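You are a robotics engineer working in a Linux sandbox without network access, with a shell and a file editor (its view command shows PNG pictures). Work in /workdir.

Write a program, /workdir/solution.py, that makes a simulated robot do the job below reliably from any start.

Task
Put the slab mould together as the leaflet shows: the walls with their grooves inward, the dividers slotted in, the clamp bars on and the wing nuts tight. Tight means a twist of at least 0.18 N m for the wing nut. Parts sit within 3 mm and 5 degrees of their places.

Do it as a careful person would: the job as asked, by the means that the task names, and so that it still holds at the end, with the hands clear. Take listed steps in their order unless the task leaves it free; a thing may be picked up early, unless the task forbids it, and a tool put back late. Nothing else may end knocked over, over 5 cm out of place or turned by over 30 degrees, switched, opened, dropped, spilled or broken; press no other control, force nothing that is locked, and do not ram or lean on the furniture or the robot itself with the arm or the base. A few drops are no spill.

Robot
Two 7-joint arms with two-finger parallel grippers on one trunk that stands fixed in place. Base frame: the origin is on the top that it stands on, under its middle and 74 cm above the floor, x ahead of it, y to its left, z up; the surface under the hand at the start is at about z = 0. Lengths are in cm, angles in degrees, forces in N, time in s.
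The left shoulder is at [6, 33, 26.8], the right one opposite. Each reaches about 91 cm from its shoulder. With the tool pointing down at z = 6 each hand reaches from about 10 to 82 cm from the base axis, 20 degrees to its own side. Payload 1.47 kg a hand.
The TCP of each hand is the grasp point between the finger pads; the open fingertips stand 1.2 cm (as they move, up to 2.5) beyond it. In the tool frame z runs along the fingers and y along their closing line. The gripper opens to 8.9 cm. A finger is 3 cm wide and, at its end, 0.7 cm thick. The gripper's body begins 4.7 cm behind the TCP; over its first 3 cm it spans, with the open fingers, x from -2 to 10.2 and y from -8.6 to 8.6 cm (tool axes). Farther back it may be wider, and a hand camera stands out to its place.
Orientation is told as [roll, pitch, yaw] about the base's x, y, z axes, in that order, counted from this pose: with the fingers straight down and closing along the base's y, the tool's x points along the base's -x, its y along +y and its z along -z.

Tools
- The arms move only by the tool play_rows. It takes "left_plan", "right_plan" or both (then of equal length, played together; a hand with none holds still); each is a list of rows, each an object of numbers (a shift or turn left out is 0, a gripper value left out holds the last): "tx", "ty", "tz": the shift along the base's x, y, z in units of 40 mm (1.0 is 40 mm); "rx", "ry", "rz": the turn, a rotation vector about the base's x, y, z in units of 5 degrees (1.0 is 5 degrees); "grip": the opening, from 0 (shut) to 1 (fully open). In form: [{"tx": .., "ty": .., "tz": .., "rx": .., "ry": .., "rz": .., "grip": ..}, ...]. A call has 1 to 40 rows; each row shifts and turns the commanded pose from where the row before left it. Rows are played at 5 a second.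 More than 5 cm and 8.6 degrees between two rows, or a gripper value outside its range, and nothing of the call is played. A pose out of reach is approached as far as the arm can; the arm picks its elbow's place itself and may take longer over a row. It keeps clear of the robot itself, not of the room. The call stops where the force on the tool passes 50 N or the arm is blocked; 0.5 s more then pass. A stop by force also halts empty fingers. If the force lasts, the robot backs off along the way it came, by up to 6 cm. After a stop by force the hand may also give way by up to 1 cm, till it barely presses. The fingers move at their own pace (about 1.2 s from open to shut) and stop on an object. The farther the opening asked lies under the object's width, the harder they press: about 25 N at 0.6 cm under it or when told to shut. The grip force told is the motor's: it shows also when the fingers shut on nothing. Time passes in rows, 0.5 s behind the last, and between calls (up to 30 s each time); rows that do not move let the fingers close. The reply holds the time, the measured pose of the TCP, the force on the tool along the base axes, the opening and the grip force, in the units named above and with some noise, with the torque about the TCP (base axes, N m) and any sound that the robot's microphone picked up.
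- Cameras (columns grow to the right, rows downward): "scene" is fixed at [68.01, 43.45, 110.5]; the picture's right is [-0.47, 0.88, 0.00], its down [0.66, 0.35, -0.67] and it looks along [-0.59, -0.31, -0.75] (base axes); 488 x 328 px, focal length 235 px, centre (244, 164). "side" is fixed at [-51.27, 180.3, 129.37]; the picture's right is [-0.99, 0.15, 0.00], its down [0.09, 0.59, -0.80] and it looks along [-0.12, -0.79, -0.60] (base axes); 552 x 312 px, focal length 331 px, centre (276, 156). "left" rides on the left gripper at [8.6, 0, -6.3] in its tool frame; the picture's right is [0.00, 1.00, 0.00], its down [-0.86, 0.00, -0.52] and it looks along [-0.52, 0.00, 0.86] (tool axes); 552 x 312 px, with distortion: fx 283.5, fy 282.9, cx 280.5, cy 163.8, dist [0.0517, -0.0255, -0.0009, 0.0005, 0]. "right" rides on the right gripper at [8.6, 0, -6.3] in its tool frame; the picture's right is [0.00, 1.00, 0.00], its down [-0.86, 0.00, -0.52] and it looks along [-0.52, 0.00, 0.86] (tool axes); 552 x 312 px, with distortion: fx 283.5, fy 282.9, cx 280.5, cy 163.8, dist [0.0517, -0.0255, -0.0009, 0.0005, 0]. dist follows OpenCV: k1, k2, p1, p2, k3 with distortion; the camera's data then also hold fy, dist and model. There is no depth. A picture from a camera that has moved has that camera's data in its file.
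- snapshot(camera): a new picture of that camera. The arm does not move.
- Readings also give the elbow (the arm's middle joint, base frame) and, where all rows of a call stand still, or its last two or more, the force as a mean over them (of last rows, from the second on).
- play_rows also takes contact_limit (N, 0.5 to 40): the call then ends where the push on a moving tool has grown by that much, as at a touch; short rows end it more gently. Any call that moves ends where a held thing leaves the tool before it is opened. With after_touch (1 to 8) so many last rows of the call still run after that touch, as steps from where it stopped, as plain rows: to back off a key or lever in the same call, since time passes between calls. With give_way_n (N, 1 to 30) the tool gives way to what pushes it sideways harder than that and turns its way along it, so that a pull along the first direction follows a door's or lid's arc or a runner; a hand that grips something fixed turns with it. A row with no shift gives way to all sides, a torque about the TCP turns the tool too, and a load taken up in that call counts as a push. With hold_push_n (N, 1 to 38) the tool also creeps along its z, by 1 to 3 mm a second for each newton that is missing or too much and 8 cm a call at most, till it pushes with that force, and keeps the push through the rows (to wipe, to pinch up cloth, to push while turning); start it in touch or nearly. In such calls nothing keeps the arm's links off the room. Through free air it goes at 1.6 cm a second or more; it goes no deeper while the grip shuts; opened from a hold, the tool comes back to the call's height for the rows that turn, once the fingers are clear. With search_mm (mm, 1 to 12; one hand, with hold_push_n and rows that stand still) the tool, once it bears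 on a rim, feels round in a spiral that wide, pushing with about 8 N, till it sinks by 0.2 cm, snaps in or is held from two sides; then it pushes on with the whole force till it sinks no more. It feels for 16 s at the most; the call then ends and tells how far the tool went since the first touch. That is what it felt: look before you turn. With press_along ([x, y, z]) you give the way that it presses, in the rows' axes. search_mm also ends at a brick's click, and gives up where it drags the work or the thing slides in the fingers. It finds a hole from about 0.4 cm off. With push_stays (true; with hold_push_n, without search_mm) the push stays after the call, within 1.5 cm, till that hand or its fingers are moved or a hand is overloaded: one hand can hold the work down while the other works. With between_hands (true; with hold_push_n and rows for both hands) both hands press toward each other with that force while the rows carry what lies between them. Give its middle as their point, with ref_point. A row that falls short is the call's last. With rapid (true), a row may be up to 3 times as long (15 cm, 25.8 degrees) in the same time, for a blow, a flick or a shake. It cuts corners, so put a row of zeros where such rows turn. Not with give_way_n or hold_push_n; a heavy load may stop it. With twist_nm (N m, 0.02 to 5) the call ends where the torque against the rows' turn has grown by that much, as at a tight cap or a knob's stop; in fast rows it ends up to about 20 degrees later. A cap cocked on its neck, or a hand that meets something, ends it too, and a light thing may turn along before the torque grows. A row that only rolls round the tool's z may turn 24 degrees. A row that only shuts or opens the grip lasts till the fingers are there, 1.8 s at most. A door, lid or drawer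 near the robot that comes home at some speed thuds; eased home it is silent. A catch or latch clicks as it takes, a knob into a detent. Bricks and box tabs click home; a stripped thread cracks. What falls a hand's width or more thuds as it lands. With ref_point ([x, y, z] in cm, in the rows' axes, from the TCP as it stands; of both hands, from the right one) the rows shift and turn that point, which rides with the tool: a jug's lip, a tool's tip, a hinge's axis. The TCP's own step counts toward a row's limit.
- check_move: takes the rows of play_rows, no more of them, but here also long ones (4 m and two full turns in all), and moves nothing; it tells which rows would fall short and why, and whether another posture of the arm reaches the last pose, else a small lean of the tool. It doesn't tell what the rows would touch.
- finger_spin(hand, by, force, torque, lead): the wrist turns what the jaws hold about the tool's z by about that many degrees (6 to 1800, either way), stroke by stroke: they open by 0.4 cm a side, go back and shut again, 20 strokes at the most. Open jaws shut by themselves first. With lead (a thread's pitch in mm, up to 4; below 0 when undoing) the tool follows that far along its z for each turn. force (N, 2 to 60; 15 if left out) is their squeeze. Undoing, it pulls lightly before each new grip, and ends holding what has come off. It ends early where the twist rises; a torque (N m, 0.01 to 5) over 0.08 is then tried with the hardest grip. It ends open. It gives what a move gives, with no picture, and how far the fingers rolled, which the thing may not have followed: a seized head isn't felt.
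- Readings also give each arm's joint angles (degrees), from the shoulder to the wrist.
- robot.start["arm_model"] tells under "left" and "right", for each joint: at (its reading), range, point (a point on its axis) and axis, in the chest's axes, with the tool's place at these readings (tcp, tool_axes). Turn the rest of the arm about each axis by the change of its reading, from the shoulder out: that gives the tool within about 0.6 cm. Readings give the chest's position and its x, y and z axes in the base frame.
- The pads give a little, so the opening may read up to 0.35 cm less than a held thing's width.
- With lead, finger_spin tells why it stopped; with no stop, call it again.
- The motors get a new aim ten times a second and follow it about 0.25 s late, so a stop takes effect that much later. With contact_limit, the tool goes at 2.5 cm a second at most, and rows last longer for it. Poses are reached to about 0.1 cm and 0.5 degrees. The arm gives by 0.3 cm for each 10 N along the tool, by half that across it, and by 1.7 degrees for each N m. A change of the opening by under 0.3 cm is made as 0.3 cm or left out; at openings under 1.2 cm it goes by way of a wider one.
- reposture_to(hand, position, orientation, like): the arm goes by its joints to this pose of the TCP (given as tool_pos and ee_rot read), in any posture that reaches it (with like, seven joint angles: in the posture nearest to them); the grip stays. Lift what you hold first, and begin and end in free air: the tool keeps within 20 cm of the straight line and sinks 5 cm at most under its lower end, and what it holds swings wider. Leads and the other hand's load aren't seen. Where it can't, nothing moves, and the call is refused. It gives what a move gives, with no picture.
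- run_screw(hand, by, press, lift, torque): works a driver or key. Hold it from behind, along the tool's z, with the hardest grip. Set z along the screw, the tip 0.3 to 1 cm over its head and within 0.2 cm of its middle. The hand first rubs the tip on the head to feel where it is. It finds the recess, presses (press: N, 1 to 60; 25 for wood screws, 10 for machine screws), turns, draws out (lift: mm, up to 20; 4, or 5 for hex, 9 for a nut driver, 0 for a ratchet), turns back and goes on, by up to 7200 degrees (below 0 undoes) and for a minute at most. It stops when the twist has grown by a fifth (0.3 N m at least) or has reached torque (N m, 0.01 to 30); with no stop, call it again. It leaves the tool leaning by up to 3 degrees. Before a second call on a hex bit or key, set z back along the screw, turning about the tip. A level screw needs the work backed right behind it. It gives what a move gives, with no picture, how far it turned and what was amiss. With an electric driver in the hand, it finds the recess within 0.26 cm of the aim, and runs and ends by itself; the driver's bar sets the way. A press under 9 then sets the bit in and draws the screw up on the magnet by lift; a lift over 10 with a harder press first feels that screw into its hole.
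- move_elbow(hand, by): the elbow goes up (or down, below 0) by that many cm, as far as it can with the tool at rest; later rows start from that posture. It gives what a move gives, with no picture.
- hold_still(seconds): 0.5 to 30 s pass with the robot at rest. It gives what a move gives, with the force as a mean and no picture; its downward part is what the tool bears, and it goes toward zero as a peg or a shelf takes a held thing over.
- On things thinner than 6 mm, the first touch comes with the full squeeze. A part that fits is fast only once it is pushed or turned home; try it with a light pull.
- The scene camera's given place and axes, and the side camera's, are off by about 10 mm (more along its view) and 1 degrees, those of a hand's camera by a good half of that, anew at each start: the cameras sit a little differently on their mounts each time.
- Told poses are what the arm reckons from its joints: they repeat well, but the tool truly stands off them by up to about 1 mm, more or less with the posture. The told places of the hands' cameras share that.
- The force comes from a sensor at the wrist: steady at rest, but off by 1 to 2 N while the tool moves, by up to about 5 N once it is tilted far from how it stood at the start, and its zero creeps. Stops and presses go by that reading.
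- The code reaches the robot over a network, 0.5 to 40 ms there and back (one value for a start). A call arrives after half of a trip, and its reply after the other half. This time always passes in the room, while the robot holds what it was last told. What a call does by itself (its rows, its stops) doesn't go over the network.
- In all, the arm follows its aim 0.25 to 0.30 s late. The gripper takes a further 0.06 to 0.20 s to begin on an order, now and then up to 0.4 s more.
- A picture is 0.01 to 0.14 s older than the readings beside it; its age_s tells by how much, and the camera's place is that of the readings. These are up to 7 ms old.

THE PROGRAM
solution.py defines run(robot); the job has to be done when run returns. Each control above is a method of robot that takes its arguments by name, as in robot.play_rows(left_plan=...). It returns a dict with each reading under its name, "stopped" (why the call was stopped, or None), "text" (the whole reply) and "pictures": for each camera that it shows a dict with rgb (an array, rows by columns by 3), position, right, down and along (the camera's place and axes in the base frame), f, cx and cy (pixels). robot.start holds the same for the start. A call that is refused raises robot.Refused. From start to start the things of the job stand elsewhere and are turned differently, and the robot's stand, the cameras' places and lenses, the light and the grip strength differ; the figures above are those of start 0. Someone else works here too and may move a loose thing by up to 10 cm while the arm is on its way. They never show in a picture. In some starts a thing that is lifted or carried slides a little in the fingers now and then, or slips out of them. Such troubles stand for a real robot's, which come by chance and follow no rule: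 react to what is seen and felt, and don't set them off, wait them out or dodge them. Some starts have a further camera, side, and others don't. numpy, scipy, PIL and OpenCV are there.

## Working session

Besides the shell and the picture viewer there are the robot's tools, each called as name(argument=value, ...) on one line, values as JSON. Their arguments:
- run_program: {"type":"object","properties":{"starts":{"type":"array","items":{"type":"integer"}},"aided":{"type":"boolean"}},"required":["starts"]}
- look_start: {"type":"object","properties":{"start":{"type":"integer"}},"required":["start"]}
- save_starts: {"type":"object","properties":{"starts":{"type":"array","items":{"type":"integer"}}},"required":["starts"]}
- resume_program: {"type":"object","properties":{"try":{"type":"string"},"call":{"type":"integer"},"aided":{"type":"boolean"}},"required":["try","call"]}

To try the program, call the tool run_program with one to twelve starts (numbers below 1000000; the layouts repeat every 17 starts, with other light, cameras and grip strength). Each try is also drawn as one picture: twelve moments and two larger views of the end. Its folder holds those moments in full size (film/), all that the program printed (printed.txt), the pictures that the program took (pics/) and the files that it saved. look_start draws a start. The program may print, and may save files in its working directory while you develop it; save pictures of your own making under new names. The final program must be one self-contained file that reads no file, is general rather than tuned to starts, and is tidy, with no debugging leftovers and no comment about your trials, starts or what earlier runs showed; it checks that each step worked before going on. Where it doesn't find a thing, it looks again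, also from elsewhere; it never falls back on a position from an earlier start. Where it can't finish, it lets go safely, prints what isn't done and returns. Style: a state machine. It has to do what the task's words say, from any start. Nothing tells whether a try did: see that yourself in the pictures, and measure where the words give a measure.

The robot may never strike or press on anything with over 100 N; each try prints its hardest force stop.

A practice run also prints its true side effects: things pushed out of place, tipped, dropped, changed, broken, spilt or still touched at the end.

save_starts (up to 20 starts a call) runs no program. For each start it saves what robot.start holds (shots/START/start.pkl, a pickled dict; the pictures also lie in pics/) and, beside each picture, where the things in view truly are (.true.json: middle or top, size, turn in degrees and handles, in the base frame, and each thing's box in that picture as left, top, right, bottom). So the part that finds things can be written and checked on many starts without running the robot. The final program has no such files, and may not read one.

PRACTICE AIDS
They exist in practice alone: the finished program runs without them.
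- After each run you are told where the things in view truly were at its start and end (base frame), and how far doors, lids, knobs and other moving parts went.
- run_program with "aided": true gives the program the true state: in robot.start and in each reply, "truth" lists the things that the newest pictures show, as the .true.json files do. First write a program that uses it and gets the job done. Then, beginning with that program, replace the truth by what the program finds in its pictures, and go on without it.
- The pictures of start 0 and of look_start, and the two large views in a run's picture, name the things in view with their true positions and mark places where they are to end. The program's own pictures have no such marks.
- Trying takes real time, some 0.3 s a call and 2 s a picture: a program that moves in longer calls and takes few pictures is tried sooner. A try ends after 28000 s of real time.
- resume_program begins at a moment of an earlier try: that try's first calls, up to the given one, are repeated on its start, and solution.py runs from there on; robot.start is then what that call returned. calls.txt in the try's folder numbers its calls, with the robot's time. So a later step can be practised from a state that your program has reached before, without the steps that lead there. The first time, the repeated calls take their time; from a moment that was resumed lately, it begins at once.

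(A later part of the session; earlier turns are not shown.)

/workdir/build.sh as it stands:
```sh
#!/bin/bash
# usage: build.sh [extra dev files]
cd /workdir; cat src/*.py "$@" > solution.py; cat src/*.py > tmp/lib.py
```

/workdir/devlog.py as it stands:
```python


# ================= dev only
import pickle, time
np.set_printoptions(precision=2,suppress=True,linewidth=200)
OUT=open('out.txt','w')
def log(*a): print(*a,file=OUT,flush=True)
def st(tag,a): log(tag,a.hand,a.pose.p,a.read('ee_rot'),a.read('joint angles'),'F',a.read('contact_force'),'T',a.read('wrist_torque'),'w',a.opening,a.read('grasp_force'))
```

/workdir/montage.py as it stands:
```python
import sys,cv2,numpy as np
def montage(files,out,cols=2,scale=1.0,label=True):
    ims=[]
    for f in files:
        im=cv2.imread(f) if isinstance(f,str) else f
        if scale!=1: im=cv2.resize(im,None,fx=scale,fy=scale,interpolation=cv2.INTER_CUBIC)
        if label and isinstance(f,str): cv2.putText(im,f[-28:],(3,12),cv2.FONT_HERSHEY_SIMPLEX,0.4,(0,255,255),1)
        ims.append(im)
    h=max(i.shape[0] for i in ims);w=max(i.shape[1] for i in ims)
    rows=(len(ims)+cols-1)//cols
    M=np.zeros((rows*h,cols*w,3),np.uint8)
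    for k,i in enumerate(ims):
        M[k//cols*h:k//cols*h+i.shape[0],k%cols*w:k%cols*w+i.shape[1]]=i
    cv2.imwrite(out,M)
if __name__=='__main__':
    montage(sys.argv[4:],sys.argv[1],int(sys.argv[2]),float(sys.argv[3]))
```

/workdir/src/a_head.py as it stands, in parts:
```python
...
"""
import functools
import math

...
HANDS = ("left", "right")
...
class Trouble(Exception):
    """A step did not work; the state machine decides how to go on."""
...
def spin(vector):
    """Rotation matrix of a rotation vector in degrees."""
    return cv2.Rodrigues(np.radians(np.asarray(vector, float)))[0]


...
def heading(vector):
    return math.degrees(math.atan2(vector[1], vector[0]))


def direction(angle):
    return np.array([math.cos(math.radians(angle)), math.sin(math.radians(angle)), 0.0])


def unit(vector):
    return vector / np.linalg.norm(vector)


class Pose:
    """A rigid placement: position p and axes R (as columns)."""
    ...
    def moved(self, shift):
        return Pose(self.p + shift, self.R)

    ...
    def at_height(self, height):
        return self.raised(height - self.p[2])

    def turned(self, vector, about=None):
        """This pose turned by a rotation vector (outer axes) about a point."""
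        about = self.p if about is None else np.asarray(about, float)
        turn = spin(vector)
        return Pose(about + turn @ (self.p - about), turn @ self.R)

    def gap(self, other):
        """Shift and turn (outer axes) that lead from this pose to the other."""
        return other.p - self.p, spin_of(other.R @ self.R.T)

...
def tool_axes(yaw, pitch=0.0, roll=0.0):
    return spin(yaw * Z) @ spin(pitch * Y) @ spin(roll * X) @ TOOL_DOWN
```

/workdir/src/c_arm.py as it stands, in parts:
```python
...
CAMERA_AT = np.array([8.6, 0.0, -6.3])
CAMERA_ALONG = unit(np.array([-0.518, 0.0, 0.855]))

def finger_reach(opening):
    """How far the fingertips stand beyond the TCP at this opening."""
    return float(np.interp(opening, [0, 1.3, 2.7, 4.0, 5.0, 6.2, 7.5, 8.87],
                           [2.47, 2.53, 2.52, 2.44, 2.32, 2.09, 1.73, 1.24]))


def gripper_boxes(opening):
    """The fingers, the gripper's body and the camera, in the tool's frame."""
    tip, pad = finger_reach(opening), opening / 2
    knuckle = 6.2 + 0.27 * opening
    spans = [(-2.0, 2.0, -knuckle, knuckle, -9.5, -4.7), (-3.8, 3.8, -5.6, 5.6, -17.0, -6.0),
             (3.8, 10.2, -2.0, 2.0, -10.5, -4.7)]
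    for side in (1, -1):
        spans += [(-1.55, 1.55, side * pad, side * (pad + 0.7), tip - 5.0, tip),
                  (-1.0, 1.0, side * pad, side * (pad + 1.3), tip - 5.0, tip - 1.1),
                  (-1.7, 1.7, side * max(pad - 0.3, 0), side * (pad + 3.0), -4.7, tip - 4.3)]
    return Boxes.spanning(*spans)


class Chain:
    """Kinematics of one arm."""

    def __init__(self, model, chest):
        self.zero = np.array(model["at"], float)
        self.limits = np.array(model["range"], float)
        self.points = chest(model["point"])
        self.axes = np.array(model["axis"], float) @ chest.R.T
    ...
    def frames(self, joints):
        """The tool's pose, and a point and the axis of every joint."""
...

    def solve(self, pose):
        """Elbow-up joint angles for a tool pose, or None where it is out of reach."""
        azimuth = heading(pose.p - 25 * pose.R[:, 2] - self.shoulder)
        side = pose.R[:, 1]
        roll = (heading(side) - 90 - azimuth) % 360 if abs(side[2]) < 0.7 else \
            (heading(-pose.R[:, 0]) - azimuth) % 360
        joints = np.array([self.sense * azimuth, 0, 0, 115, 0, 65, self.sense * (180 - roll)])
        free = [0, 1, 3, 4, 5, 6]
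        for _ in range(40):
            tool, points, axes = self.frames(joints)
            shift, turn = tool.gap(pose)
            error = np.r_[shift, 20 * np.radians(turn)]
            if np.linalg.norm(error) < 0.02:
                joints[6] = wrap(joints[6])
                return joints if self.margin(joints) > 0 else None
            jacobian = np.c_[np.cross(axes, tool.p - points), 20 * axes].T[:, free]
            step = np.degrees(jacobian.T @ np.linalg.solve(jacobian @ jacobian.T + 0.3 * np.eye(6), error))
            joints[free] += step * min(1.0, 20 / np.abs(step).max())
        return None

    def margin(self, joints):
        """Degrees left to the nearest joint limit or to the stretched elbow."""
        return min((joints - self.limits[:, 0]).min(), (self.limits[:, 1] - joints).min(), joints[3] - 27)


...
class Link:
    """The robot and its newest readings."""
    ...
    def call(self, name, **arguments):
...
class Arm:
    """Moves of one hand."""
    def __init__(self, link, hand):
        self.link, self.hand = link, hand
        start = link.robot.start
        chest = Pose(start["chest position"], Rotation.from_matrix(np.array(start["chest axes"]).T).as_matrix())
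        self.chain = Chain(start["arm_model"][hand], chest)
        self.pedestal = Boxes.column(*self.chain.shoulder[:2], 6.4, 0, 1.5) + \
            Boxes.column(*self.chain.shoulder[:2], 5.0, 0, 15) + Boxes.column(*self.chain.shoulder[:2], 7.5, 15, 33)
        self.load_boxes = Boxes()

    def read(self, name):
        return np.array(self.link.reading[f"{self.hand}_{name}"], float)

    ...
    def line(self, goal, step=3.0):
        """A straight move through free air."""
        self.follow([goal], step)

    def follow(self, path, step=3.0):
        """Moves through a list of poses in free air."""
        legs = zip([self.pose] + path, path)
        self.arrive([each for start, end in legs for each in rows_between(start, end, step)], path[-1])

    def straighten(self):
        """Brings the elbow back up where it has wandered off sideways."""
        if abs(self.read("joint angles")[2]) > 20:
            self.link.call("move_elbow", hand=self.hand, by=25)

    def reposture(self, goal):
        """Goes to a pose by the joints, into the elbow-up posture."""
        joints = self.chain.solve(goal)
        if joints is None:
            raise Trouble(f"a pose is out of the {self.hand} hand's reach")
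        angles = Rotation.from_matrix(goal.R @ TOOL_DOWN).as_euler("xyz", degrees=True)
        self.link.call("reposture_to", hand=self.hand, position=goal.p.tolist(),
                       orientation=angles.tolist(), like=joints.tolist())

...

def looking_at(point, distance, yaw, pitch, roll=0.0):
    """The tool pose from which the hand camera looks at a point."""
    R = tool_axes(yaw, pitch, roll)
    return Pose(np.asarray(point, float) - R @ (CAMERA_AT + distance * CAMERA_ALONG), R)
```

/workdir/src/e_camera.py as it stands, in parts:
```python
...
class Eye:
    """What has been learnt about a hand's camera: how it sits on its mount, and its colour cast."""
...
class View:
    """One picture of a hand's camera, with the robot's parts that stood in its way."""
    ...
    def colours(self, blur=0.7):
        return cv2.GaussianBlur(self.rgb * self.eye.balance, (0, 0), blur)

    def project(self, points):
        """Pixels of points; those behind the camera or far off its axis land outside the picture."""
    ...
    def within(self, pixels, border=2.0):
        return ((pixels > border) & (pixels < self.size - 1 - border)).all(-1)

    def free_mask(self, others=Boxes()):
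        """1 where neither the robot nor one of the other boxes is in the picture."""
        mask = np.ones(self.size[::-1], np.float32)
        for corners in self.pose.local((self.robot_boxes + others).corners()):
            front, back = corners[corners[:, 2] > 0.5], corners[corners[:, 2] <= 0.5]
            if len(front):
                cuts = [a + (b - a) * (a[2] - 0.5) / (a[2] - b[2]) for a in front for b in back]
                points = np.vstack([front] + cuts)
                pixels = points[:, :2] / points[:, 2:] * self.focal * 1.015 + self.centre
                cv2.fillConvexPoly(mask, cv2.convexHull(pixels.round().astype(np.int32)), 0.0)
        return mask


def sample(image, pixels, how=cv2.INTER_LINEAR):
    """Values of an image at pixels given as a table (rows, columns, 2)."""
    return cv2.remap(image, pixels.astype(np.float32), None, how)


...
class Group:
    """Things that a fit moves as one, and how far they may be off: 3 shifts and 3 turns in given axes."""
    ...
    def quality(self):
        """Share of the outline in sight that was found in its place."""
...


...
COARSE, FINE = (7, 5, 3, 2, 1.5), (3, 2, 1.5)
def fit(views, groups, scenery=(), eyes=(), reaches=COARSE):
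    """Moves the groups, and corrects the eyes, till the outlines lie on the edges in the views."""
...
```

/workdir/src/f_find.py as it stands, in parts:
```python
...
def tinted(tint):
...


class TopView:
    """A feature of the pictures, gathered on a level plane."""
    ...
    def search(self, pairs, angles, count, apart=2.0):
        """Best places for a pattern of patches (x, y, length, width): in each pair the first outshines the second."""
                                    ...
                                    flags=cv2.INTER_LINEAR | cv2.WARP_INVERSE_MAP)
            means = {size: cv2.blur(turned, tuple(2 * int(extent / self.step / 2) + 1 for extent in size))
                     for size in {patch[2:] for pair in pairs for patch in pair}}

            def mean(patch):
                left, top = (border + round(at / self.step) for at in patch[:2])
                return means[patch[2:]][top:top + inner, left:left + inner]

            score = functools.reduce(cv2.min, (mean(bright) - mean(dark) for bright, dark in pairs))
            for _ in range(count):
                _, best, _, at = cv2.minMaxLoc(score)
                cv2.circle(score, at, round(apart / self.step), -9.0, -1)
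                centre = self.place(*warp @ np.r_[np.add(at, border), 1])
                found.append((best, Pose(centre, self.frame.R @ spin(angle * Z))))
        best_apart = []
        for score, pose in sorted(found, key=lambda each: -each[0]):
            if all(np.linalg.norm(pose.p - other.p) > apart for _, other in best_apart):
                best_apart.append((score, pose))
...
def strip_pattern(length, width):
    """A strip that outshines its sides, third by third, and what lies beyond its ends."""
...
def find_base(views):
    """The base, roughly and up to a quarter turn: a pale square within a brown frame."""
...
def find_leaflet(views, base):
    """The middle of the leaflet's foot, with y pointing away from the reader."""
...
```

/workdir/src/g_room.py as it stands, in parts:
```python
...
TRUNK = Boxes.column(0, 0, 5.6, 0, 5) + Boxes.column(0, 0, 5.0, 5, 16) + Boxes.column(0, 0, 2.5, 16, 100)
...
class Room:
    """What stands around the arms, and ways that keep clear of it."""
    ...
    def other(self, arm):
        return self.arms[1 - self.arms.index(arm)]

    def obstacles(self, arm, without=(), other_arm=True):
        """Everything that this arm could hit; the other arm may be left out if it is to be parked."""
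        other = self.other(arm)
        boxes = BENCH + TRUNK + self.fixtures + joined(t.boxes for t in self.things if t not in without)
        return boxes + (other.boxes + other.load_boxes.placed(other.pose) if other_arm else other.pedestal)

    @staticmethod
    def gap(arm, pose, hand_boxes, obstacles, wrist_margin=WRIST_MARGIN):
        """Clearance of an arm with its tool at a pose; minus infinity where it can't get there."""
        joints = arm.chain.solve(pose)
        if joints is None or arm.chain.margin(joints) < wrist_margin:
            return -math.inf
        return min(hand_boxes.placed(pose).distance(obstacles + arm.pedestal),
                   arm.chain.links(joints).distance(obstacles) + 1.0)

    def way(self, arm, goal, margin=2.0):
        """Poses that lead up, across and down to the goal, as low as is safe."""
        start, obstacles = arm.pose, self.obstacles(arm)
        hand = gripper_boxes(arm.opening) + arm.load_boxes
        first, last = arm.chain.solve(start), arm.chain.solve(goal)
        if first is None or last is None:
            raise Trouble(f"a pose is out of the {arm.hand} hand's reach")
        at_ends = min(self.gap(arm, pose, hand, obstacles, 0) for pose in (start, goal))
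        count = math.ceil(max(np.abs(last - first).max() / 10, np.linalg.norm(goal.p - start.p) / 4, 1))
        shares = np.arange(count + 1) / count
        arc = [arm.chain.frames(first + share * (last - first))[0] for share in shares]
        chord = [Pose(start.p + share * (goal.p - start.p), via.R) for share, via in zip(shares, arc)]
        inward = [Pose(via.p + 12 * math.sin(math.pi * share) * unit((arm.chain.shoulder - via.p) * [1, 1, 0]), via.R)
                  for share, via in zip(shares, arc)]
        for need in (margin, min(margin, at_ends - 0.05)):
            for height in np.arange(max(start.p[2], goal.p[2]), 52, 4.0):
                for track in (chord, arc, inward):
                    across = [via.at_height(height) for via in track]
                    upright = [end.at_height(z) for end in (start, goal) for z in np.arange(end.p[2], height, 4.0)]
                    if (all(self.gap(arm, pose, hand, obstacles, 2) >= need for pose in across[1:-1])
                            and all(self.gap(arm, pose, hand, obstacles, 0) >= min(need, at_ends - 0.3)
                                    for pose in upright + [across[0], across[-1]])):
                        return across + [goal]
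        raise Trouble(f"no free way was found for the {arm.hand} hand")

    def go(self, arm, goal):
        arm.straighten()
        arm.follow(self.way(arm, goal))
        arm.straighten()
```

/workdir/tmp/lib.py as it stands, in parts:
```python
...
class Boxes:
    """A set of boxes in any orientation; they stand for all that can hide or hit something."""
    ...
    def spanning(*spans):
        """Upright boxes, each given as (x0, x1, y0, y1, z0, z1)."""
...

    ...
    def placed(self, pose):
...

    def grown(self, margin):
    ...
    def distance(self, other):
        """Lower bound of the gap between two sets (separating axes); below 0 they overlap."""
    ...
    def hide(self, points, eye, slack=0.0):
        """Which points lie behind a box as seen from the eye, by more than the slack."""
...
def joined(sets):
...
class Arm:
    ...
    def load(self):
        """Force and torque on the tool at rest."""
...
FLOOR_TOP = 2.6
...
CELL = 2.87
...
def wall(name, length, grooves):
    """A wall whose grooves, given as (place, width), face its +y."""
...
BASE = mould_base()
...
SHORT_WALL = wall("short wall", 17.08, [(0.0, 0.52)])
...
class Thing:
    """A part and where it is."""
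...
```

View /workdir/tmp/m1.png

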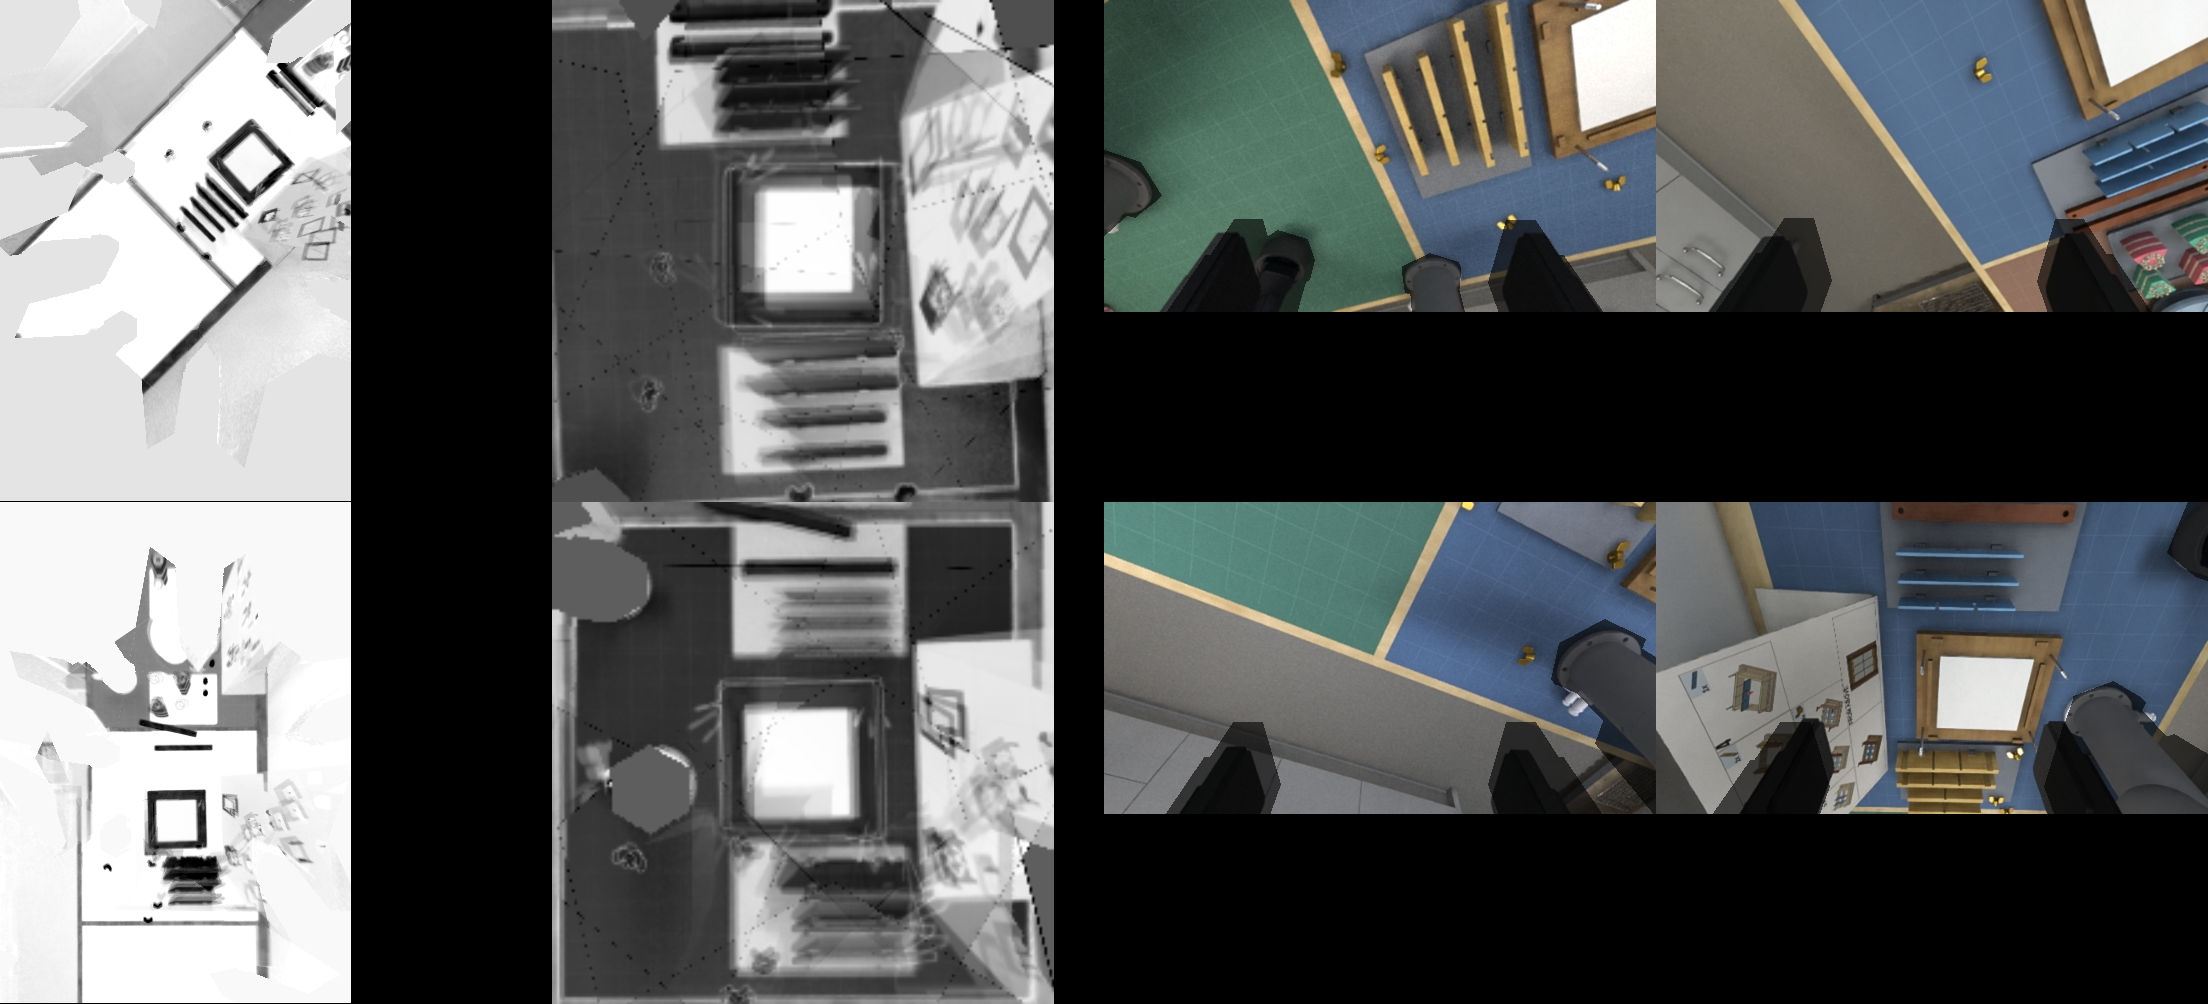

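```bash
cd /workdir && python3 - <<'EOF'
s=open('src/e_camera.py').read()
s=s.replace("""        mask = np.ones(self.size[::-1], np.float32)
""","""        mask = np.pad(np.ones(self.size[::-1] - 4, np.float32), 2)
""")
open('src/e_camera.py','w').write(s)
s=open('src/f_find.py').read()
s=s.replace("""            score = functools.reduce(cv2.min, (mean(bright) - mean(dark) for bright, dark in pairs))
""","""            steps = [mean(bright) - mean(dark) for bright, dark in pairs]
            score = 0.75 * functools.reduce(cv2.min, steps) + 0.25 / len(steps) * sum(steps)
""")
s+='''

def leaflet_boxes(foot):
    """The leaning leaflet with its stand, and the room's wall behind it."""
    sheet = Boxes.spanning((-22.5, 22.5, 0, 8, 0, 30)).placed(Pose(R=spin(-26.8 * X)))
    return (sheet + Boxes.spanning((-22.5, 22.5, 12, 20, 0, 27), (-200, 200, 19.5, 40, 0, 150))).placed(foot)


def white_balance(views, base, eye):
    """Learns a camera's colour cast from the mould's white floor."""
    grid = np.linspace(-6, 6, 9)
    points = base(np.stack(np.meshgrid(grid, grid, [FLOOR_TOP]), -1).reshape(-1, 3))
    seen = [np.zeros((0, 3))]
    for view in views:
        if view.eye is eye:
            pixels = view.project(points)[None]
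            seen.append(sample(view.rgb, pixels)[sample(view.free_mask(), pixels) > 0.99])
    seen = np.vstack(seen)
    seen = seen[(seen.max(1) < 250) & (seen.min(1) > 60)]
    if len(seen) > 20:
        eye.balance = np.median(seen.mean(1, keepdims=True) / seen, 0).astype(np.float32)


def contrast(views, thing, bright, dark, scenery=()):
    """How much some points of a thing outshine others, in the thing's tint."""
    feature = tinted(thing.kind.outline.tint[0])
    blockers = joined(other.boxes for other in scenery if other is not thing)
    points = thing.pose(np.r_[bright, dark])
    total = weight = 0.0
    for view in views:
        pixels = view.project(points)
        usable = view.within(pixels) & ~(blockers + view.robot_boxes).hide(points, view.pose.p)
        usable = usable.reshape(2, -1).all(0)
        values = sample(feature(view.colours(0.3)), pixels[None]).reshape(2, -1)
        trust = np.linalg.norm(thing.pose.p - view.pose.p) ** -4
        total += trust * (values[0] - values[1])[usable].sum()
        weight += trust * usable.sum()
    return total / weight if weight else 0.0


def groove_evidence(views, wall, scenery=()):
    """Above 0 if the wall's grooves face its +y."""
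    places = [0.0] if wall.kind is SHORT_WALL else [-9.0, -CELL, CELL, 9.0]
    bright = [(x + step, side * 0.4, 5.0) for x in places for step, side in ((0, -1), (1.2, 1), (-1.2, 1))]
    dark = [(x + step, side * 0.4, 5.0) for x in places for step, side in ((0, 1), (1.2, -1), (-1.2, -1))]
    return contrast(views, wall, bright, dark, scenery)


def slot_evidence(views, divider, scenery=()):
    """Well above 0 if the divider has two slots in its top."""
    bright = [(x + step, 0, 4.4) for x in (-CELL, CELL) for step in (-1, 1)]
    dark = [(x + step / 12, 0, 4.4) for x in (-CELL, CELL) for step in (-1, 1)]
    return contrast(views, divider, bright, dark, scenery)


LOOSE = (1.0, 1.0, 0.3, 0.3, 1.0, 4.0)


def find_parts(views, kind, frame, halves, support, scenery, count=5):
    """Parts of a kind that stand upright at this height, best first, each with its quality."""
    plan = TopView(views, tinted(kind.outline.tint[0]), frame.at_height(support + kind.height), halves, 0.15)
    found = []
    for score, pose in plan.search(strip_pattern(kind.length, kind.width), np.arange(0, 180, 1.5), count):
        if score > 0.08:
            thing = Thing(kind, pose.at_height(support))
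            group = Group([thing], LOOSE)
            fit(views, [group], scenery, reaches=FINE)
            found.append((score, group.quality, thing))
    return found
'''
open('src/f_find.py','w').write(s)

s=open('src/c_arm.py').read()
a=s.index("    def straighten(self):"); b=s.index("    def reposture(self")
s=s[:a]+'''    def straighten(self):
        """Brings the elbow back over the arm where it has wandered off sideways."""
        plain = self.chain.solve(self.pose)
        if plain is not None:
            elbows = [self.chain.frames(joints)[1][2:4] for joints in (plain, self.read("joint angles"))]
            if np.linalg.norm(elbows[0] - elbows[1], axis=1).max() > 4:
                self.reposture(self.pose)

'''+s[b:]
s=s.replace('''def gripper_boxes(opening):
    """The fingers, the gripper's body and the camera, in the tool's frame."""
    tip, pad = finger_reach(opening), opening / 2
    knuckle = 6.2 + 0.27 * opening
    spans = [(-2.0, 2.0, -knuckle, knuckle, -9.5, -4.7), (-3.8, 3.8, -5.6, 5.6, -17.0, -6.0),
             (3.8, 10.2, -2.0, 2.0, -10.5, -4.7)]
    for side in (1, -1):
''','''def finger_boxes(opening):
    tip, pad, spans = finger_reach(opening), opening / 2, []
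    for side in (1, -1):
''')
s=s.replace('''-4.7, tip - 4.3)]
    return Boxes.spanning(*spans)
''','''-4.7, tip - 4.3)]
    return Boxes.spanning(*spans)


def gripper_boxes(opening):
    """The fingers, the gripper's body and the camera, in the tool's frame."""
    knuckle = 6.2 + 0.27 * opening
    return finger_boxes(opening) + Boxes.spanning(
        (-2.0, 2.0, -knuckle, knuckle, -9.5, -4.7), (-3.8, 3.8, -5.6, 5.6, -17.0, -6.0),
        (3.8, 10.2, -2.0, 2.0, -10.5, -4.7))
''')
s=s.replace('''        self.load_boxes = Boxes()
''','''        self.load_boxes = Boxes()
        self.eye = Eye()
''')
s=s.replace('''def looking_at(point, distance, yaw, pitch, roll=0.0):
    """The tool pose from which the hand camera looks at a point."""
    R = tool_axes(yaw, pitch, roll)
''','''def looking_at(point, distance, yaw, slant):
    """The tool pose from which the hand camera looks at a point, so many degrees off the vertical."""
    R = tool_axes(yaw, CAMERA_SLANT - slant)
''')
s=s.replace('''CAMERA_ALONG = unit(np.array([-0.518, 0.0, 0.855]))''','''CAMERA_SLANT = 31.2
CAMERA_ALONG = spin(-CAMERA_SLANT * Y) @ Z''')
open('src/c_arm.py','w').write(s)

s=open('src/g_room.py').read()
a=s.index("    def go(self")
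s=s[:a]+'''    def go(self, arm, goal):
        *across, goal = self.way(arm, goal)
        arm.follow(across)
        if across[-1].p[2] > 18:
            arm.straighten()
        arm.line(goal)

    def park(self, arm):
        """Takes an arm out of the other's way, as far to its own side as the room allows."""
        side = np.sign(arm.chain.shoulder[1])
        hand, obstacles = gripper_boxes(arm.opening) + arm.load_boxes, self.obstacles(arm)
        for azimuth in side * np.array([85, 65, 45, 25, 5, -15, -30, -45]):
            for radius in (32, 26):
                goal = Pose(arm.chain.shoulder * [1, 1, 0] + radius * direction(azimuth) + 34 * Z,
                            tool_axes(azimuth + 180))
                if np.linalg.norm(goal.p - arm.pose.p) < 1:
                    return
                if self.gap(arm, goal, hand, obstacles) > 3:
                    with contextlib.suppress(Trouble):
                        return self.go(arm, goal)
        raise Trouble(f"no place was found to park the {arm.hand} arm")

    def view(self, arm):
        """A new picture of this arm's camera."""
        picture = arm.link.call("snapshot", camera=arm.hand)["pictures"][arm.hand]
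        fingers = finger_boxes(arm.opening).grown(0.15).placed(arm.pose)
        return View(picture, arm.eye, TRUNK + self.other(arm).boxes + arm.pedestal + fingers)

    def viewpoints(self, arm, point, distance, count, slants=(CAMERA_SLANT, 15, 45, 0, 55)):
        """Up to so many safe poses from which the camera sees a point, spread round it."""
        hand = gripper_boxes(arm.opening) + arm.load_boxes
        obstacles = self.obstacles(arm, other_arm=False)
        screens = self.fixtures + TRUNK + arm.pedestal + self.other(arm).pedestal
        azimuth, poses = heading(point - arm.chain.shoulder), []
        for roll in range(20, 341, 20):
            for slant in slants:
                pose = looking_at(point, distance, azimuth + roll, slant)
                if (self.gap(arm, pose, hand, obstacles, 12) > 2.5
                        and not screens.hide(point[None], pose(CAMERA_AT))[0]):
                    poses.append(pose)
                    break
        picks = sorted({int((index + 0.5) * len(poses) / count) for index in range(count)})
        poses = [poses[index] for index in picks] if poses else []
        return poses if (arm.pose.yaw + 180 - azimuth) % 360 < 180 else poses[::-1]

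    def views_from(self, arm, poses):
        """Pictures from those of the poses that can be reached."""
        views = []
        if poses:
            self.park(self.other(arm))
        for pose in poses:
            with contextlib.suppress(Trouble):
                self.go(arm, pose)
                views.append(self.view(arm))
        return views
'''
open('src/g_room.py','w').write(s)
EOF
sed -i 's/^import functools/import contextlib\nimport functools/' src/a_head.py
cat > src/h_job.py <<'EOF'


# ---------------------------------------------------------------- the job

class Job:
    """The state machine. Each state is a method that returns the next state."""

    def __init__(self, robot):
        link = Link(robot)
        self.arms = [Arm(link, hand) for hand in HANDS]
        self.room = Room(self.arms)
        self.views = []
        self.base = self.leaflet = None

    def nearest_first(self, point):
        return sorted(self.arms, key=lambda arm: np.linalg.norm((point - arm.chain.shoulder)[:2]))

    def look_around(self):
        """Each hand turns on the spot, high up, to find the base and the leaflet."""
        for arm in self.arms:
            spot = arm.pose.at_height(38)
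            arm.line(spot)
            azimuth = heading(spot.p - arm.chain.shoulder)
            rolls = np.linspace(30, 330, 5)[::1 if -azimuth % 360 < 180 else -1]
            arm.reposture(Pose(spot.p, tool_axes(azimuth + rolls[0])))
            for roll in rolls:
                arm.line(Pose(spot.p, tool_axes(azimuth + roll)))
                self.views.append(self.room.view(arm))
            arm.straighten()
        base = find_base(self.views)
        if base is None:
            raise Trouble("the base was not found")
        for arm in self.arms:
            white_balance(self.views, base, arm.eye)
        self.leaflet = find_leaflet(self.views, base)
        if self.leaflet is None:
            raise Trouble("the leaflet was not found")
        self.base = Thing(BASE, base)
        self.room.things = [self.base]
        self.room.fixtures = leaflet_boxes(self.leaflet)
        return self.calibrate

    def calibrate(self):
        """Views of the base from all round give its place, and how the cameras sit on the hands."""
        middle = self.base.pose(FLOOR_TOP * Z)
        for arm in self.nearest_first(middle)[::-1]:
            poses = self.room.viewpoints(arm, middle, 30, 5)
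            poses += self.room.viewpoints(arm, middle, 25, 2, slants=(0, 15, 45))[::-1]
            self.views += self.room.views_from(arm, poses)
        eyes, trials = [arm.eye for arm in self.arms], []
        for quarter in (0, 90):
            for eye in eyes:
                eye.error = np.zeros(6)
            group = Group([Thing(BASE, self.base.pose.turned(quarter * Z))], (1, 1, 0.05, 0, 0, 4))
            fit(self.views, [group], eyes=eyes, reaches=(12, 9) + COARSE)
            trials.append((group.quality, group.things[0].pose, [eye.error for eye in eyes]))
        quality, self.base.pose, errors = max(trials, key=lambda trial: trial[0])
        for eye, error in zip(eyes, errors):
            eye.error = error
            white_balance(self.views, self.base.pose, eye)
        log('calibrate', [t[0] for t in trials], self.base.pose.p, self.base.pose.yaw, errors, [e.balance for e in eyes])
        if quality < 0.6:
            raise Trouble("the base's outline does not fit the pictures")
        return self.survey

    def look_over(self, spots, distance, count):
        """Views of spots on the bench, each by the nearer arm that can see it."""
        plans = {arm: [] for arm in self.arms}
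        for spot in spots:
            for arm in self.nearest_first(spot):
                poses = self.room.viewpoints(arm, spot, distance, count)
                plans[arm] += poses
                if poses:
                    break
        return [view for arm, poses in plans.items() for view in self.room.views_from(arm, poses)]

    def survey(self):
        bench = Pose(self.base.pose.p, self.leaflet.R)
        self.views += self.look_over(bench([(x, 3, 3) for x in (-36, -22, 22, 36)]), 30, 2)
        return None
EOF
cat >> devlog.py <<'EOF'
SHOTS=[]; TAG=['']
_view=Room.view
def _v(self,arm):
    v=_view(self,arm); r=arm.link.reading
    SHOTS.append(dict(hand=arm.hand,tag=TAG[0],picture=r['pictures'][arm.hand],reading={k:x for k,x in r.items() if k not in('pictures','text')})); v.number=len(SHOTS)-1
    return v
Room.view=_v
_ti=Trouble.__init__
def _t(self,*a): log('   TROUBLE',*a); Exception.__init__(self,*a)
Trouble.__init__=_t
_rep=Arm.reposture
def _r(self,goal): log('   reposture',self.hand,self.read('joint angles')); _rep(self,goal)
Arm.reposture=_r
def dump(robot): pickle.dump(dict(shots=SHOTS,start={k:v for k,v in robot.start.items() if k!='pictures'}),open('shots.pkl','wb'))
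EOF
cat > exp4.py <<'EOF'

def run(robot):
    job=Job(robot); state=job.look_around; t0=time.time()
    try:
        while state:
            TAG[0]=state.__name__; log('==',state.__name__,round(time.time()-t0),job.arms[0].link.reading['clock']); state=state()
        bench = Pose(job.base.pose.p, job.leaflet.R); TAG[0]='nuts'
        job.look_over(bench([(-45,8,0),(-42,-14,0),(-18,-20,0),(5,-20,0)]),34,2)
        log('end',round(time.time()-t0),len(SHOTS))
    finally: dump(robot)
EOF
./build.sh devlog.py exp4.py && cd tmp && python3 -c "import sys;sys.path.insert(0,'..');import solution"
```

```text
(no output)
```

run_program(starts=[1,13], aided=true)

```text
start 1: the program crashed; ended at 178 s after 83 calls; force stops 0; side effects: none; picture: runs/011_start1/film.png
truly, at the start (base frame, cm): slab mould base middle [60.2, -35.3, 4.7], turned -42.0 degrees; long wall middle [46.6, -17.0, 3.3], turned -135.0 degrees; short wall middle [39.5, -10.0, 3.3], turned -135.0 degrees; one-slot divider middle [72.7, -54.4, 3.0], turned -135.0 degrees; clamp bar middle [76.6, -62.6, 1.4], turned -135.0 degrees; long wall middle [50.1, -20.6, 3.3], turned -135.0 degrees; short wall middle [43.1, -13.5, 3.3], turned -135.0 degrees; one-slot divider middle [75.3, -57.0, 3.0], turned -135.0 degrees; clamp bar middle [80.3, -66.2, 1.4], turned -135.0 degrees; two-slot divider middle [70.0, -51.8, 3.0], turned -135.0 degrees; wing nut middle [42.8, -50.1, 0.6], turned 129.0 degrees; wing nut middle [27.1, -38.5, 0.6], turned 160.0 degrees; wing nut middle [42.5, 2.5, 0.6], turned -164.0 degrees; parts holder middle [42.7, -17.4, 1.0], turned -45.0 degrees; leaflet middle [78.0, -15.5, 13.3], turned -46.0 degrees
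truly, at the end (base frame, cm): slab mould base middle [60.2, -35.3, 4.7], turned -42.0 degrees; long wall middle [46.6, -17.0, 3.3], turned -135.0 degrees; short wall middle [39.5, -10.0, 3.3], turned -135.0 degrees; one-slot divider middle [72.7, -54.4, 3.0], turned -135.0 degrees; clamp bar middle [76.6, -62.6, 1.4], turned -135.0 degrees; long wall middle [50.1, -20.6, 3.3], turned -135.0 degrees; short wall middle [43.1, -13.5, 3.3], turned -135.0 degrees; one-slot divider middle [75.3, -57.0, 3.0], turned -135.0 degrees; clamp bar middle [80.3, -66.2, 1.4], turned -135.0 degrees; two-slot divider middle [70.0, -51.8, 3.0], turned -135.0 degrees; wing nut middle [42.8, -50.1, 0.6], turned 129.0 degrees; wing nut middle [27.1, -38.5, 0.6], turned 160.0 degrees; wing nut middle [42.5, 2.5, 0.6], turned -164.0 degrees; wing nut middle [31.3, -9.3, 0.6], turned 39.0 degrees; parts holder middle [74.3, -60.3, 1.0], turned -45.0 degrees; soap blackberry middle [97.9, -59.1, 1.4], turned -45.0 degrees
Traceback (most recent call last):
  File "solution.py", line 1086, in run
    job.look_over(bench([(-45,8,0),(-42,-14,0),(-18,-20,0),(5,-20,0)]),34,2)
    ~~~~~~~~~~~~~^^^^^^^^^^^^^^^^^^^^^^^^^^^^^^^^^^^^^^^^^^^^^^^^^^^^^^^^^^^
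  File "solution.py", line 1051, in look_over
    return [view for arm, poses in plans.items() for view in self.room.views_from(arm, poses)]
                                                             ~~~~~~~~~~~~~~~~~~~~^^^^^^^^^^^^
  File "solution.py", line 971, in views_from
    self.park(self.other(arm))
    ~~~~~~~~~^^^^^^^^^^^^^^^^^
  File "solution.py", line 942, in park
    raise Trouble(f"no place was found to park the {arm.hand} arm")
<run_path>.Trouble: no place was found to park the right arm

start 13: the program crashed; ended at 79 s after 48 calls; force stops 0; side effects: none; picture: runs/011_start13/film.png
truly, at the start (base frame, cm): slab mould base middle [30.0, 27.9, 4.7], turned -91.0 degrees; long wall middle [35.9, 50.0, 3.3], turned -180.0 degrees; short wall middle [35.9, 60.0, 3.3], turned -180.0 degrees; one-slot divider middle [35.9, 6.1, 3.0], turned -180.0 degrees; clamp bar middle [32.9, -2.4, 1.4], turned -180.0 degrees; long wall middle [35.9, 45.0, 3.3], turned -180.0 degrees; short wall middle [35.9, 55.0, 3.3], turned -180.0 degrees; one-slot divider middle [35.9, 2.4, 3.0], turned -180.0 degrees; clamp bar middle [26.5, -10.7, 1.6], turned -167.0 degrees; two-slot divider middle [35.9, 9.8, 3.0], turned -180.0 degrees; wing nut middle [19.2, 66.6, 0.6], turned 4.0 degrees; wing nut middle [20.7, 44.2, 1.4], turned 32.0 degrees; wing nut middle [22.9, 60.9, 1.4], turned -6.0 degrees; wing nut middle [2.6, 45.0, 0.6], turned -163.0 degrees; parts holder middle [32.9, 0.8, 1.0], turned -90.0 degrees; soap blackberry middle [42.4, -16.0, 1.4], turned -90.0 degrees
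truly, at the end (base frame, cm): slab mould base middle [30.0, 27.9, 4.7], turned -91.0 degrees; long wall middle [35.9, 50.0, 3.3], turned -180.0 degrees; short wall middle [35.9, 60.0, 3.3], turned -180.0 degrees; one-slot divider middle [35.9, 6.1, 3.0], turned -180.0 degrees; clamp bar middle [32.9, -2.4, 1.4], turned -180.0 degrees; long wall middle [35.9, 45.0, 3.3], turned -180.0 degrees; short wall middle [35.9, 55.0, 3.3], turned -180.0 degrees; one-slot divider middle [35.9, 2.4, 3.0], turned -180.0 degrees; clamp bar middle [26.5, -10.7, 1.6], turned -167.0 degrees; two-slot divider middle [35.9, 9.8, 3.0], turned -180.0 degrees; wing nut middle [22.9, 60.9, 1.4], turned -6.0 degrees; leaflet middle [58.6, 30.3, 13.3], turned -91.0 degrees; parts holder middle [32.9, 52.5, 1.0], turned -90.0 degrees; parts holder middle [32.9, 0.8, 1.0], turned -90.0 degrees
Traceback (most recent call last):
  File "solution.py", line 1084, in run
    TAG[0]=state.__name__; log('==',state.__name__,round(time.time()-t0),job.arms[0].link.reading['clock']); state=state()
                                                                                                                   ~~~~~^^
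  File "solution.py", line 1025, in calibrate
    self.views += self.room.views_from(arm, poses)
                  ~~~~~~~~~~~~~~~~~~~~^^^^^^^^^^^^
  File "solution.py", line 971, in views_from
    self.park(self.other(arm))
    ~~~~~~~~~^^^^^^^^^^^^^^^^^
  File "solution.py", line 942, in park
    raise Trouble(f"no place was found to park the {arm.hand} arm")
<run_path>.Trouble: no place was found to park the right arm
```

```bash
cd /workdir && cat runs/011_start13/calls.txt | tr '\n' ';'; python3 - <<'EOF'
exec(open('off.py').read())
D=pickle.load(open('runs/011_start13/shots.pkl','rb'))
for s in D['shots'][9:]:
    r=s['reading']; h=s['hand']; print(h,r[h+'_tool_pos'],r[h+'_ee_rot'],r[h+'_joint angles'],r['clock'])
EOF
```

```text
1 1.4 s play_rows;2 3.3 s reposture_to;3 4.2 s play_rows;4 4.2 s snapshot;5 7.2 s play_rows;6 7.2 s snapshot;7 9.9 s play_rows;8 9.9 s snapshot;9 12.7 s play_rows;10 12.7 s snapshot;11 15.7 s play_rows;12 15.7 s snapshot;13 17.1 s reposture_to;14 18.6 s play_rows;15 19.7 s reposture_to;16 20.7 s play_rows;17 20.7 s snapshot;18 23.4 s play_rows;19 23.4 s snapshot;20 26.2 s play_rows;21 26.2 s snapshot;22 29.2 s play_rows;23 29.2 s snapshot;24 32.1 s play_rows;25 32.1 s snapshot;26 40.3 s play_rows;27 41.5 s reposture_to;28 42.7 s play_rows;29 45.0 s play_rows;30 47.0 s play_rows;31 47.0 s snapshot;32 51.5 s play_rows;33 52.5 s play_rows;34 52.5 s snapshot;35 55.9 s play_rows;36 57.2 s reposture_to;37 58.1 s play_rows;38 58.1 s snapshot;39 60.6 s play_rows;40 63.9 s play_rows;41 65.1 s reposture_to;42 66.3 s play_rows;43 66.3 s snapshot;44 75.5 s play_rows;45 76.5 s play_rows;46 78.0 s reposture_to;47 78.9 s play_rows;48 78.9 s snapshot;right [38.87, 4.64, 38.12] [0.1, -0.2, 79.0] [48.6, 5.3, 0.2, 85.4, 0.2, 89.1, 149.7] 32.1
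right [32.6, 20.58, 22.05] [-0.1, 0.0, 107.8] [57.2, 25.6, 8.2, 84.4, -3.8, 70.2, 138.1] 47.0
right [37.26, 28.17, 21.97] [-0.1, 0.2, -171.9] [56.2, 53.5, 18.0, 39.8, -14.5, 88.0, 59.5] 52.5
right [30.86, 28.35, 23.1] [0.2, 16.3, -112.1] [66.7, 25.7, 1.6, 87.4, -1.2, 50.6, 0.8] 58.1
right [33.77, 25.07, 17.73] [0.3, 31.3, -31.9] [51.6, 38.2, 3.8, 75.8, 30.8, 70.7, -105.0] 66.3
right [30.39, 27.15, 18.3] [0.1, 16.3, 167.7] [73.5, 37.0, -0.3, 74.0, -17.3, 68.7, 91.8] 78.9
```

```bash
cd /workdir && python3 - <<'EOF'
s=open('src/g_room.py').read()
a=s.index("    def way(self"); b=s.index("    def park(self")
s=s[:a]+'''    @staticmethod
    def within_reach(arm, pose):
        """The pose, drawn toward the shoulder if it would stretch the arm."""
        inward = unit((arm.chain.shoulder - pose.p) * [1, 1, 0])
        for pull in np.arange(0, 20, 1.5):
            joints = arm.chain.solve(pose.moved(pull * inward))
            if joints is not None and joints[3] > 36:
                return pose.moved(pull * inward)
        return pose

    def way(self, arm, goal, margin=2.0):
        """Poses that lead up, across and down to the goal, as low as is safe, each with its clearance."""
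        start, obstacles = arm.pose, self.obstacles(arm)
        hand = gripper_boxes(arm.opening) + arm.load_boxes
        first, last = arm.chain.solve(start, loosely=True), arm.chain.solve(goal)
        if first is None or last is None:
            raise Trouble(f"a pose is out of the {arm.hand} hand's reach")
        at_start, at_goal = (hand.placed(pose).distance(obstacles) for pose in (start, goal))
        count = math.ceil(max(np.abs(last - first).max() / 10, np.linalg.norm(goal.p - start.p) / 4, 1))
        shares = np.arange(count + 1) / count
        arc = [arm.chain.frames(first + share * (last - first))[0] for share in shares]
        chord = [Pose(start.p + share * (goal.p - start.p), via.R) for share, via in zip(shares, arc)]
        inward = [via.moved(12 * math.sin(math.pi * share) * unit((arm.chain.shoulder - via.p) * [1, 1, 0]))
                  for share, via in zip(shares, arc)]

        def routes(need):
            for height in np.arange(max(start.p[2], goal.p[2]), 52, 4.0):
                up, down = ([(end.at_height(z), min(need, near - 0.3)) for z in np.arange(height, end.p[2] + 0.1, -4.0)]
                            for end, near in ((start, at_start), (goal, at_goal)))
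                if not up and not down and count > 1:
                    yield [(via, need) for via in chord[1:-1]]
                for track in (chord, arc, inward):
                    yield up[::-1] + [(via.at_height(height), need) for via in track[1:-1]] + down

        for need in (margin, 0.8):
            for route in itertools.chain([[(via, need) for via in chord[1:-1]]], routes(need)):
                way = []
                for via, least in route:
                    via = self.within_reach(arm, via)
                    gap = self.gap(arm, via, hand, obstacles, 2)
                    if gap < least:
                        break
                    way.append((via, gap))
                else:
                    return way + [(goal, 0.0)]
        raise Trouble(f"no free way was found for the {arm.hand} hand")

    def go(self, arm, goal):
        """Moves along a free way, in legs between which the elbow is brought back."""
        leg = []
        for via, gap in self.way(arm, goal):
            leg.append(via)
            if via is goal or len(leg) >= 7 and gap > 4:
                arm.follow(leg)
                if via is not goal:
                    arm.straighten()
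                leg = []

'''+s[b:]
s=s.replace('''                if not up and not down and count > 1:
                    yield [(via, need) for via in chord[1:-1]]
''','')
s=s.replace("obstacles, 12) > 2.5","obstacles, 17) > 2.5")
open('src/g_room.py','w').write(s)
s=open('src/c_arm.py').read()
s=s.replace("    def solve(self, pose):","    def solve(self, pose, loosely=False):")
s=s.replace("return joints if self.margin(joints) > 0 else None","return joints if loosely or self.margin(joints) > 0 else None")
open('src/c_arm.py','w').write(s)
EOF
sed -i 's/^import math/import itertools\nimport math/' src/a_head.py
cat >> devlog.py <<'EOF'
_arr=Arm.arrive
def _a(self,rows,goal):
    j=self.read('joint angles')
    try: _arr(self,rows,goal)
    except Trouble:
        log('     from',j,'goal',goal.p,self.chain.solve(goal,True)); st('     at',self); log('     ',self.link.reading['text'][-300:].replace('\n',' | ')); raise
Arm.arrive=_a
EOF
./build.sh devlog.py exp4.py
```

```text
(no output)
```

run_program(starts=[1,13], aided=true)

```text
start 1: the program ran to its end; ended at 268 s after 133 calls; force stops 0; side effects: none; picture: runs/012_start1/film.png
truly, at the start (base frame, cm): slab mould base middle [60.2, -35.3, 4.7], turned -42.0 degrees; long wall middle [46.6, -17.0, 3.3], turned -135.0 degrees; short wall middle [39.5, -10.0, 3.3], turned -135.0 degrees; one-slot divider middle [72.7, -54.4, 3.0], turned -135.0 degrees; clamp bar middle [76.6, -62.6, 1.4], turned -135.0 degrees; long wall middle [50.1, -20.6, 3.3], turned -135.0 degrees; short wall middle [43.1, -13.5, 3.3], turned -135.0 degrees; one-slot divider middle [75.3, -57.0, 3.0], turned -135.0 degrees; clamp bar middle [80.3, -66.2, 1.4], turned -135.0 degrees; two-slot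 divider middle [70.0, -51.8, 3.0], turned -135.0 degrees; wing nut middle [42.8, -50.1, 0.6], turned 129.0 degrees; wing nut middle [27.1, -38.5, 0.6], turned 160.0 degrees; wing nut middle [42.5, 2.5, 0.6], turned -164.0 degrees; parts holder middle [42.7, -17.4, 1.0], turned -45.0 degrees; leaflet middle [78.0, -15.5, 13.3], turned -46.0 degrees
truly, at the end (base frame, cm): slab mould base middle [60.2, -35.3, 4.7], turned -42.0 degrees; long wall middle [46.6, -17.0, 3.3], turned -135.0 degrees; short wall middle [39.5, -10.0, 3.3], turned -135.0 degrees; one-slot divider middle [72.7, -54.4, 3.0], turned -135.0 degrees; clamp bar middle [76.6, -62.6, 1.4], turned -135.0 degrees; long wall middle [50.1, -20.6, 3.3], turned -135.0 degrees; short wall middle [43.1, -13.5, 3.3], turned -135.0 degrees; one-slot divider middle [75.3, -57.0, 3.0], turned -135.0 degrees; clamp bar middle [80.3, -66.2, 1.4], turned -135.0 degrees; two-slot divider middle [70.0, -51.8, 3.0], turned -135.0 degrees; wing nut middle [42.8, -50.1, 0.6], turned 129.0 degrees; wing nut middle [27.1, -38.5, 0.6], turned 160.0 degrees; wing nut middle [42.5, 2.5, 0.6], turned -164.0 degrees; wing nut middle [31.3, -9.3, 0.6], turned 39.0 degrees; parts holder middle [74.3, -60.3, 1.0], turned -45.0 degrees

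start 13: the program ran to its end; ended at 283 s after 132 calls; force stops 0; side effects: none; picture: runs/012_start13/film.png
truly, at the start (base frame, cm): slab mould base middle [30.0, 27.9, 4.7], turned -91.0 degrees; long wall middle [35.9, 50.0, 3.3], turned -180.0 degrees; short wall middle [35.9, 60.0, 3.3], turned -180.0 degrees; one-slot divider middle [35.9, 6.1, 3.0], turned -180.0 degrees; clamp bar middle [32.9, -2.4, 1.4], turned -180.0 degrees; long wall middle [35.9, 45.0, 3.3], turned -180.0 degrees; short wall middle [35.9, 55.0, 3.3], turned -180.0 degrees; one-slot divider middle [35.9, 2.4, 3.0], turned -180.0 degrees; clamp bar middle [26.5, -10.7, 1.6], turned -167.0 degrees; two-slot divider middle [35.9, 9.8, 3.0], turned -180.0 degrees; wing nut middle [19.2, 66.6, 0.6], turned 4.0 degrees; wing nut middle [20.7, 44.2, 1.4], turned 32.0 degrees; wing nut middle [22.9, 60.9, 1.4], turned -6.0 degrees; wing nut middle [2.6, 45.0, 0.6], turned -163.0 degrees; parts holder middle [32.9, 0.8, 1.0], turned -90.0 degrees; soap blackberry middle [42.4, -16.0, 1.4], turned -90.0 degrees
truly, at the end (base frame, cm): slab mould base middle [30.0, 27.9, 4.7], turned -91.0 degrees; long wall middle [35.9, 50.0, 3.3], turned -180.0 degrees; short wall middle [35.9, 60.0, 3.3], turned -180.0 degrees; one-slot divider middle [35.9, 6.1, 3.0], turned -180.0 degrees; clamp bar middle [32.9, -2.4, 1.4], turned -180.0 degrees; long wall middle [35.9, 45.0, 3.3], turned -180.0 degrees; short wall middle [35.9, 55.0, 3.3], turned -180.0 degrees; one-slot divider middle [35.9, 2.4, 3.0], turned -180.0 degrees; clamp bar middle [26.5, -10.7, 1.6], turned -167.0 degrees; two-slot divider middle [35.9, 9.8, 3.0], turned -180.0 degrees; wing nut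 middle [20.7, 44.2, 1.4], turned 32.0 degrees; wing nut middle [2.6, 45.0, 0.6], turned -163.0 degrees; parts holder middle [32.9, 0.8, 1.0], turned -90.0 degrees; cake stand middle [29.4, -47.0, 2.6], turned -90.0 degrees; pink cake slice middle [23.4, -18.6, 3.1], turned 90.0 degrees
```

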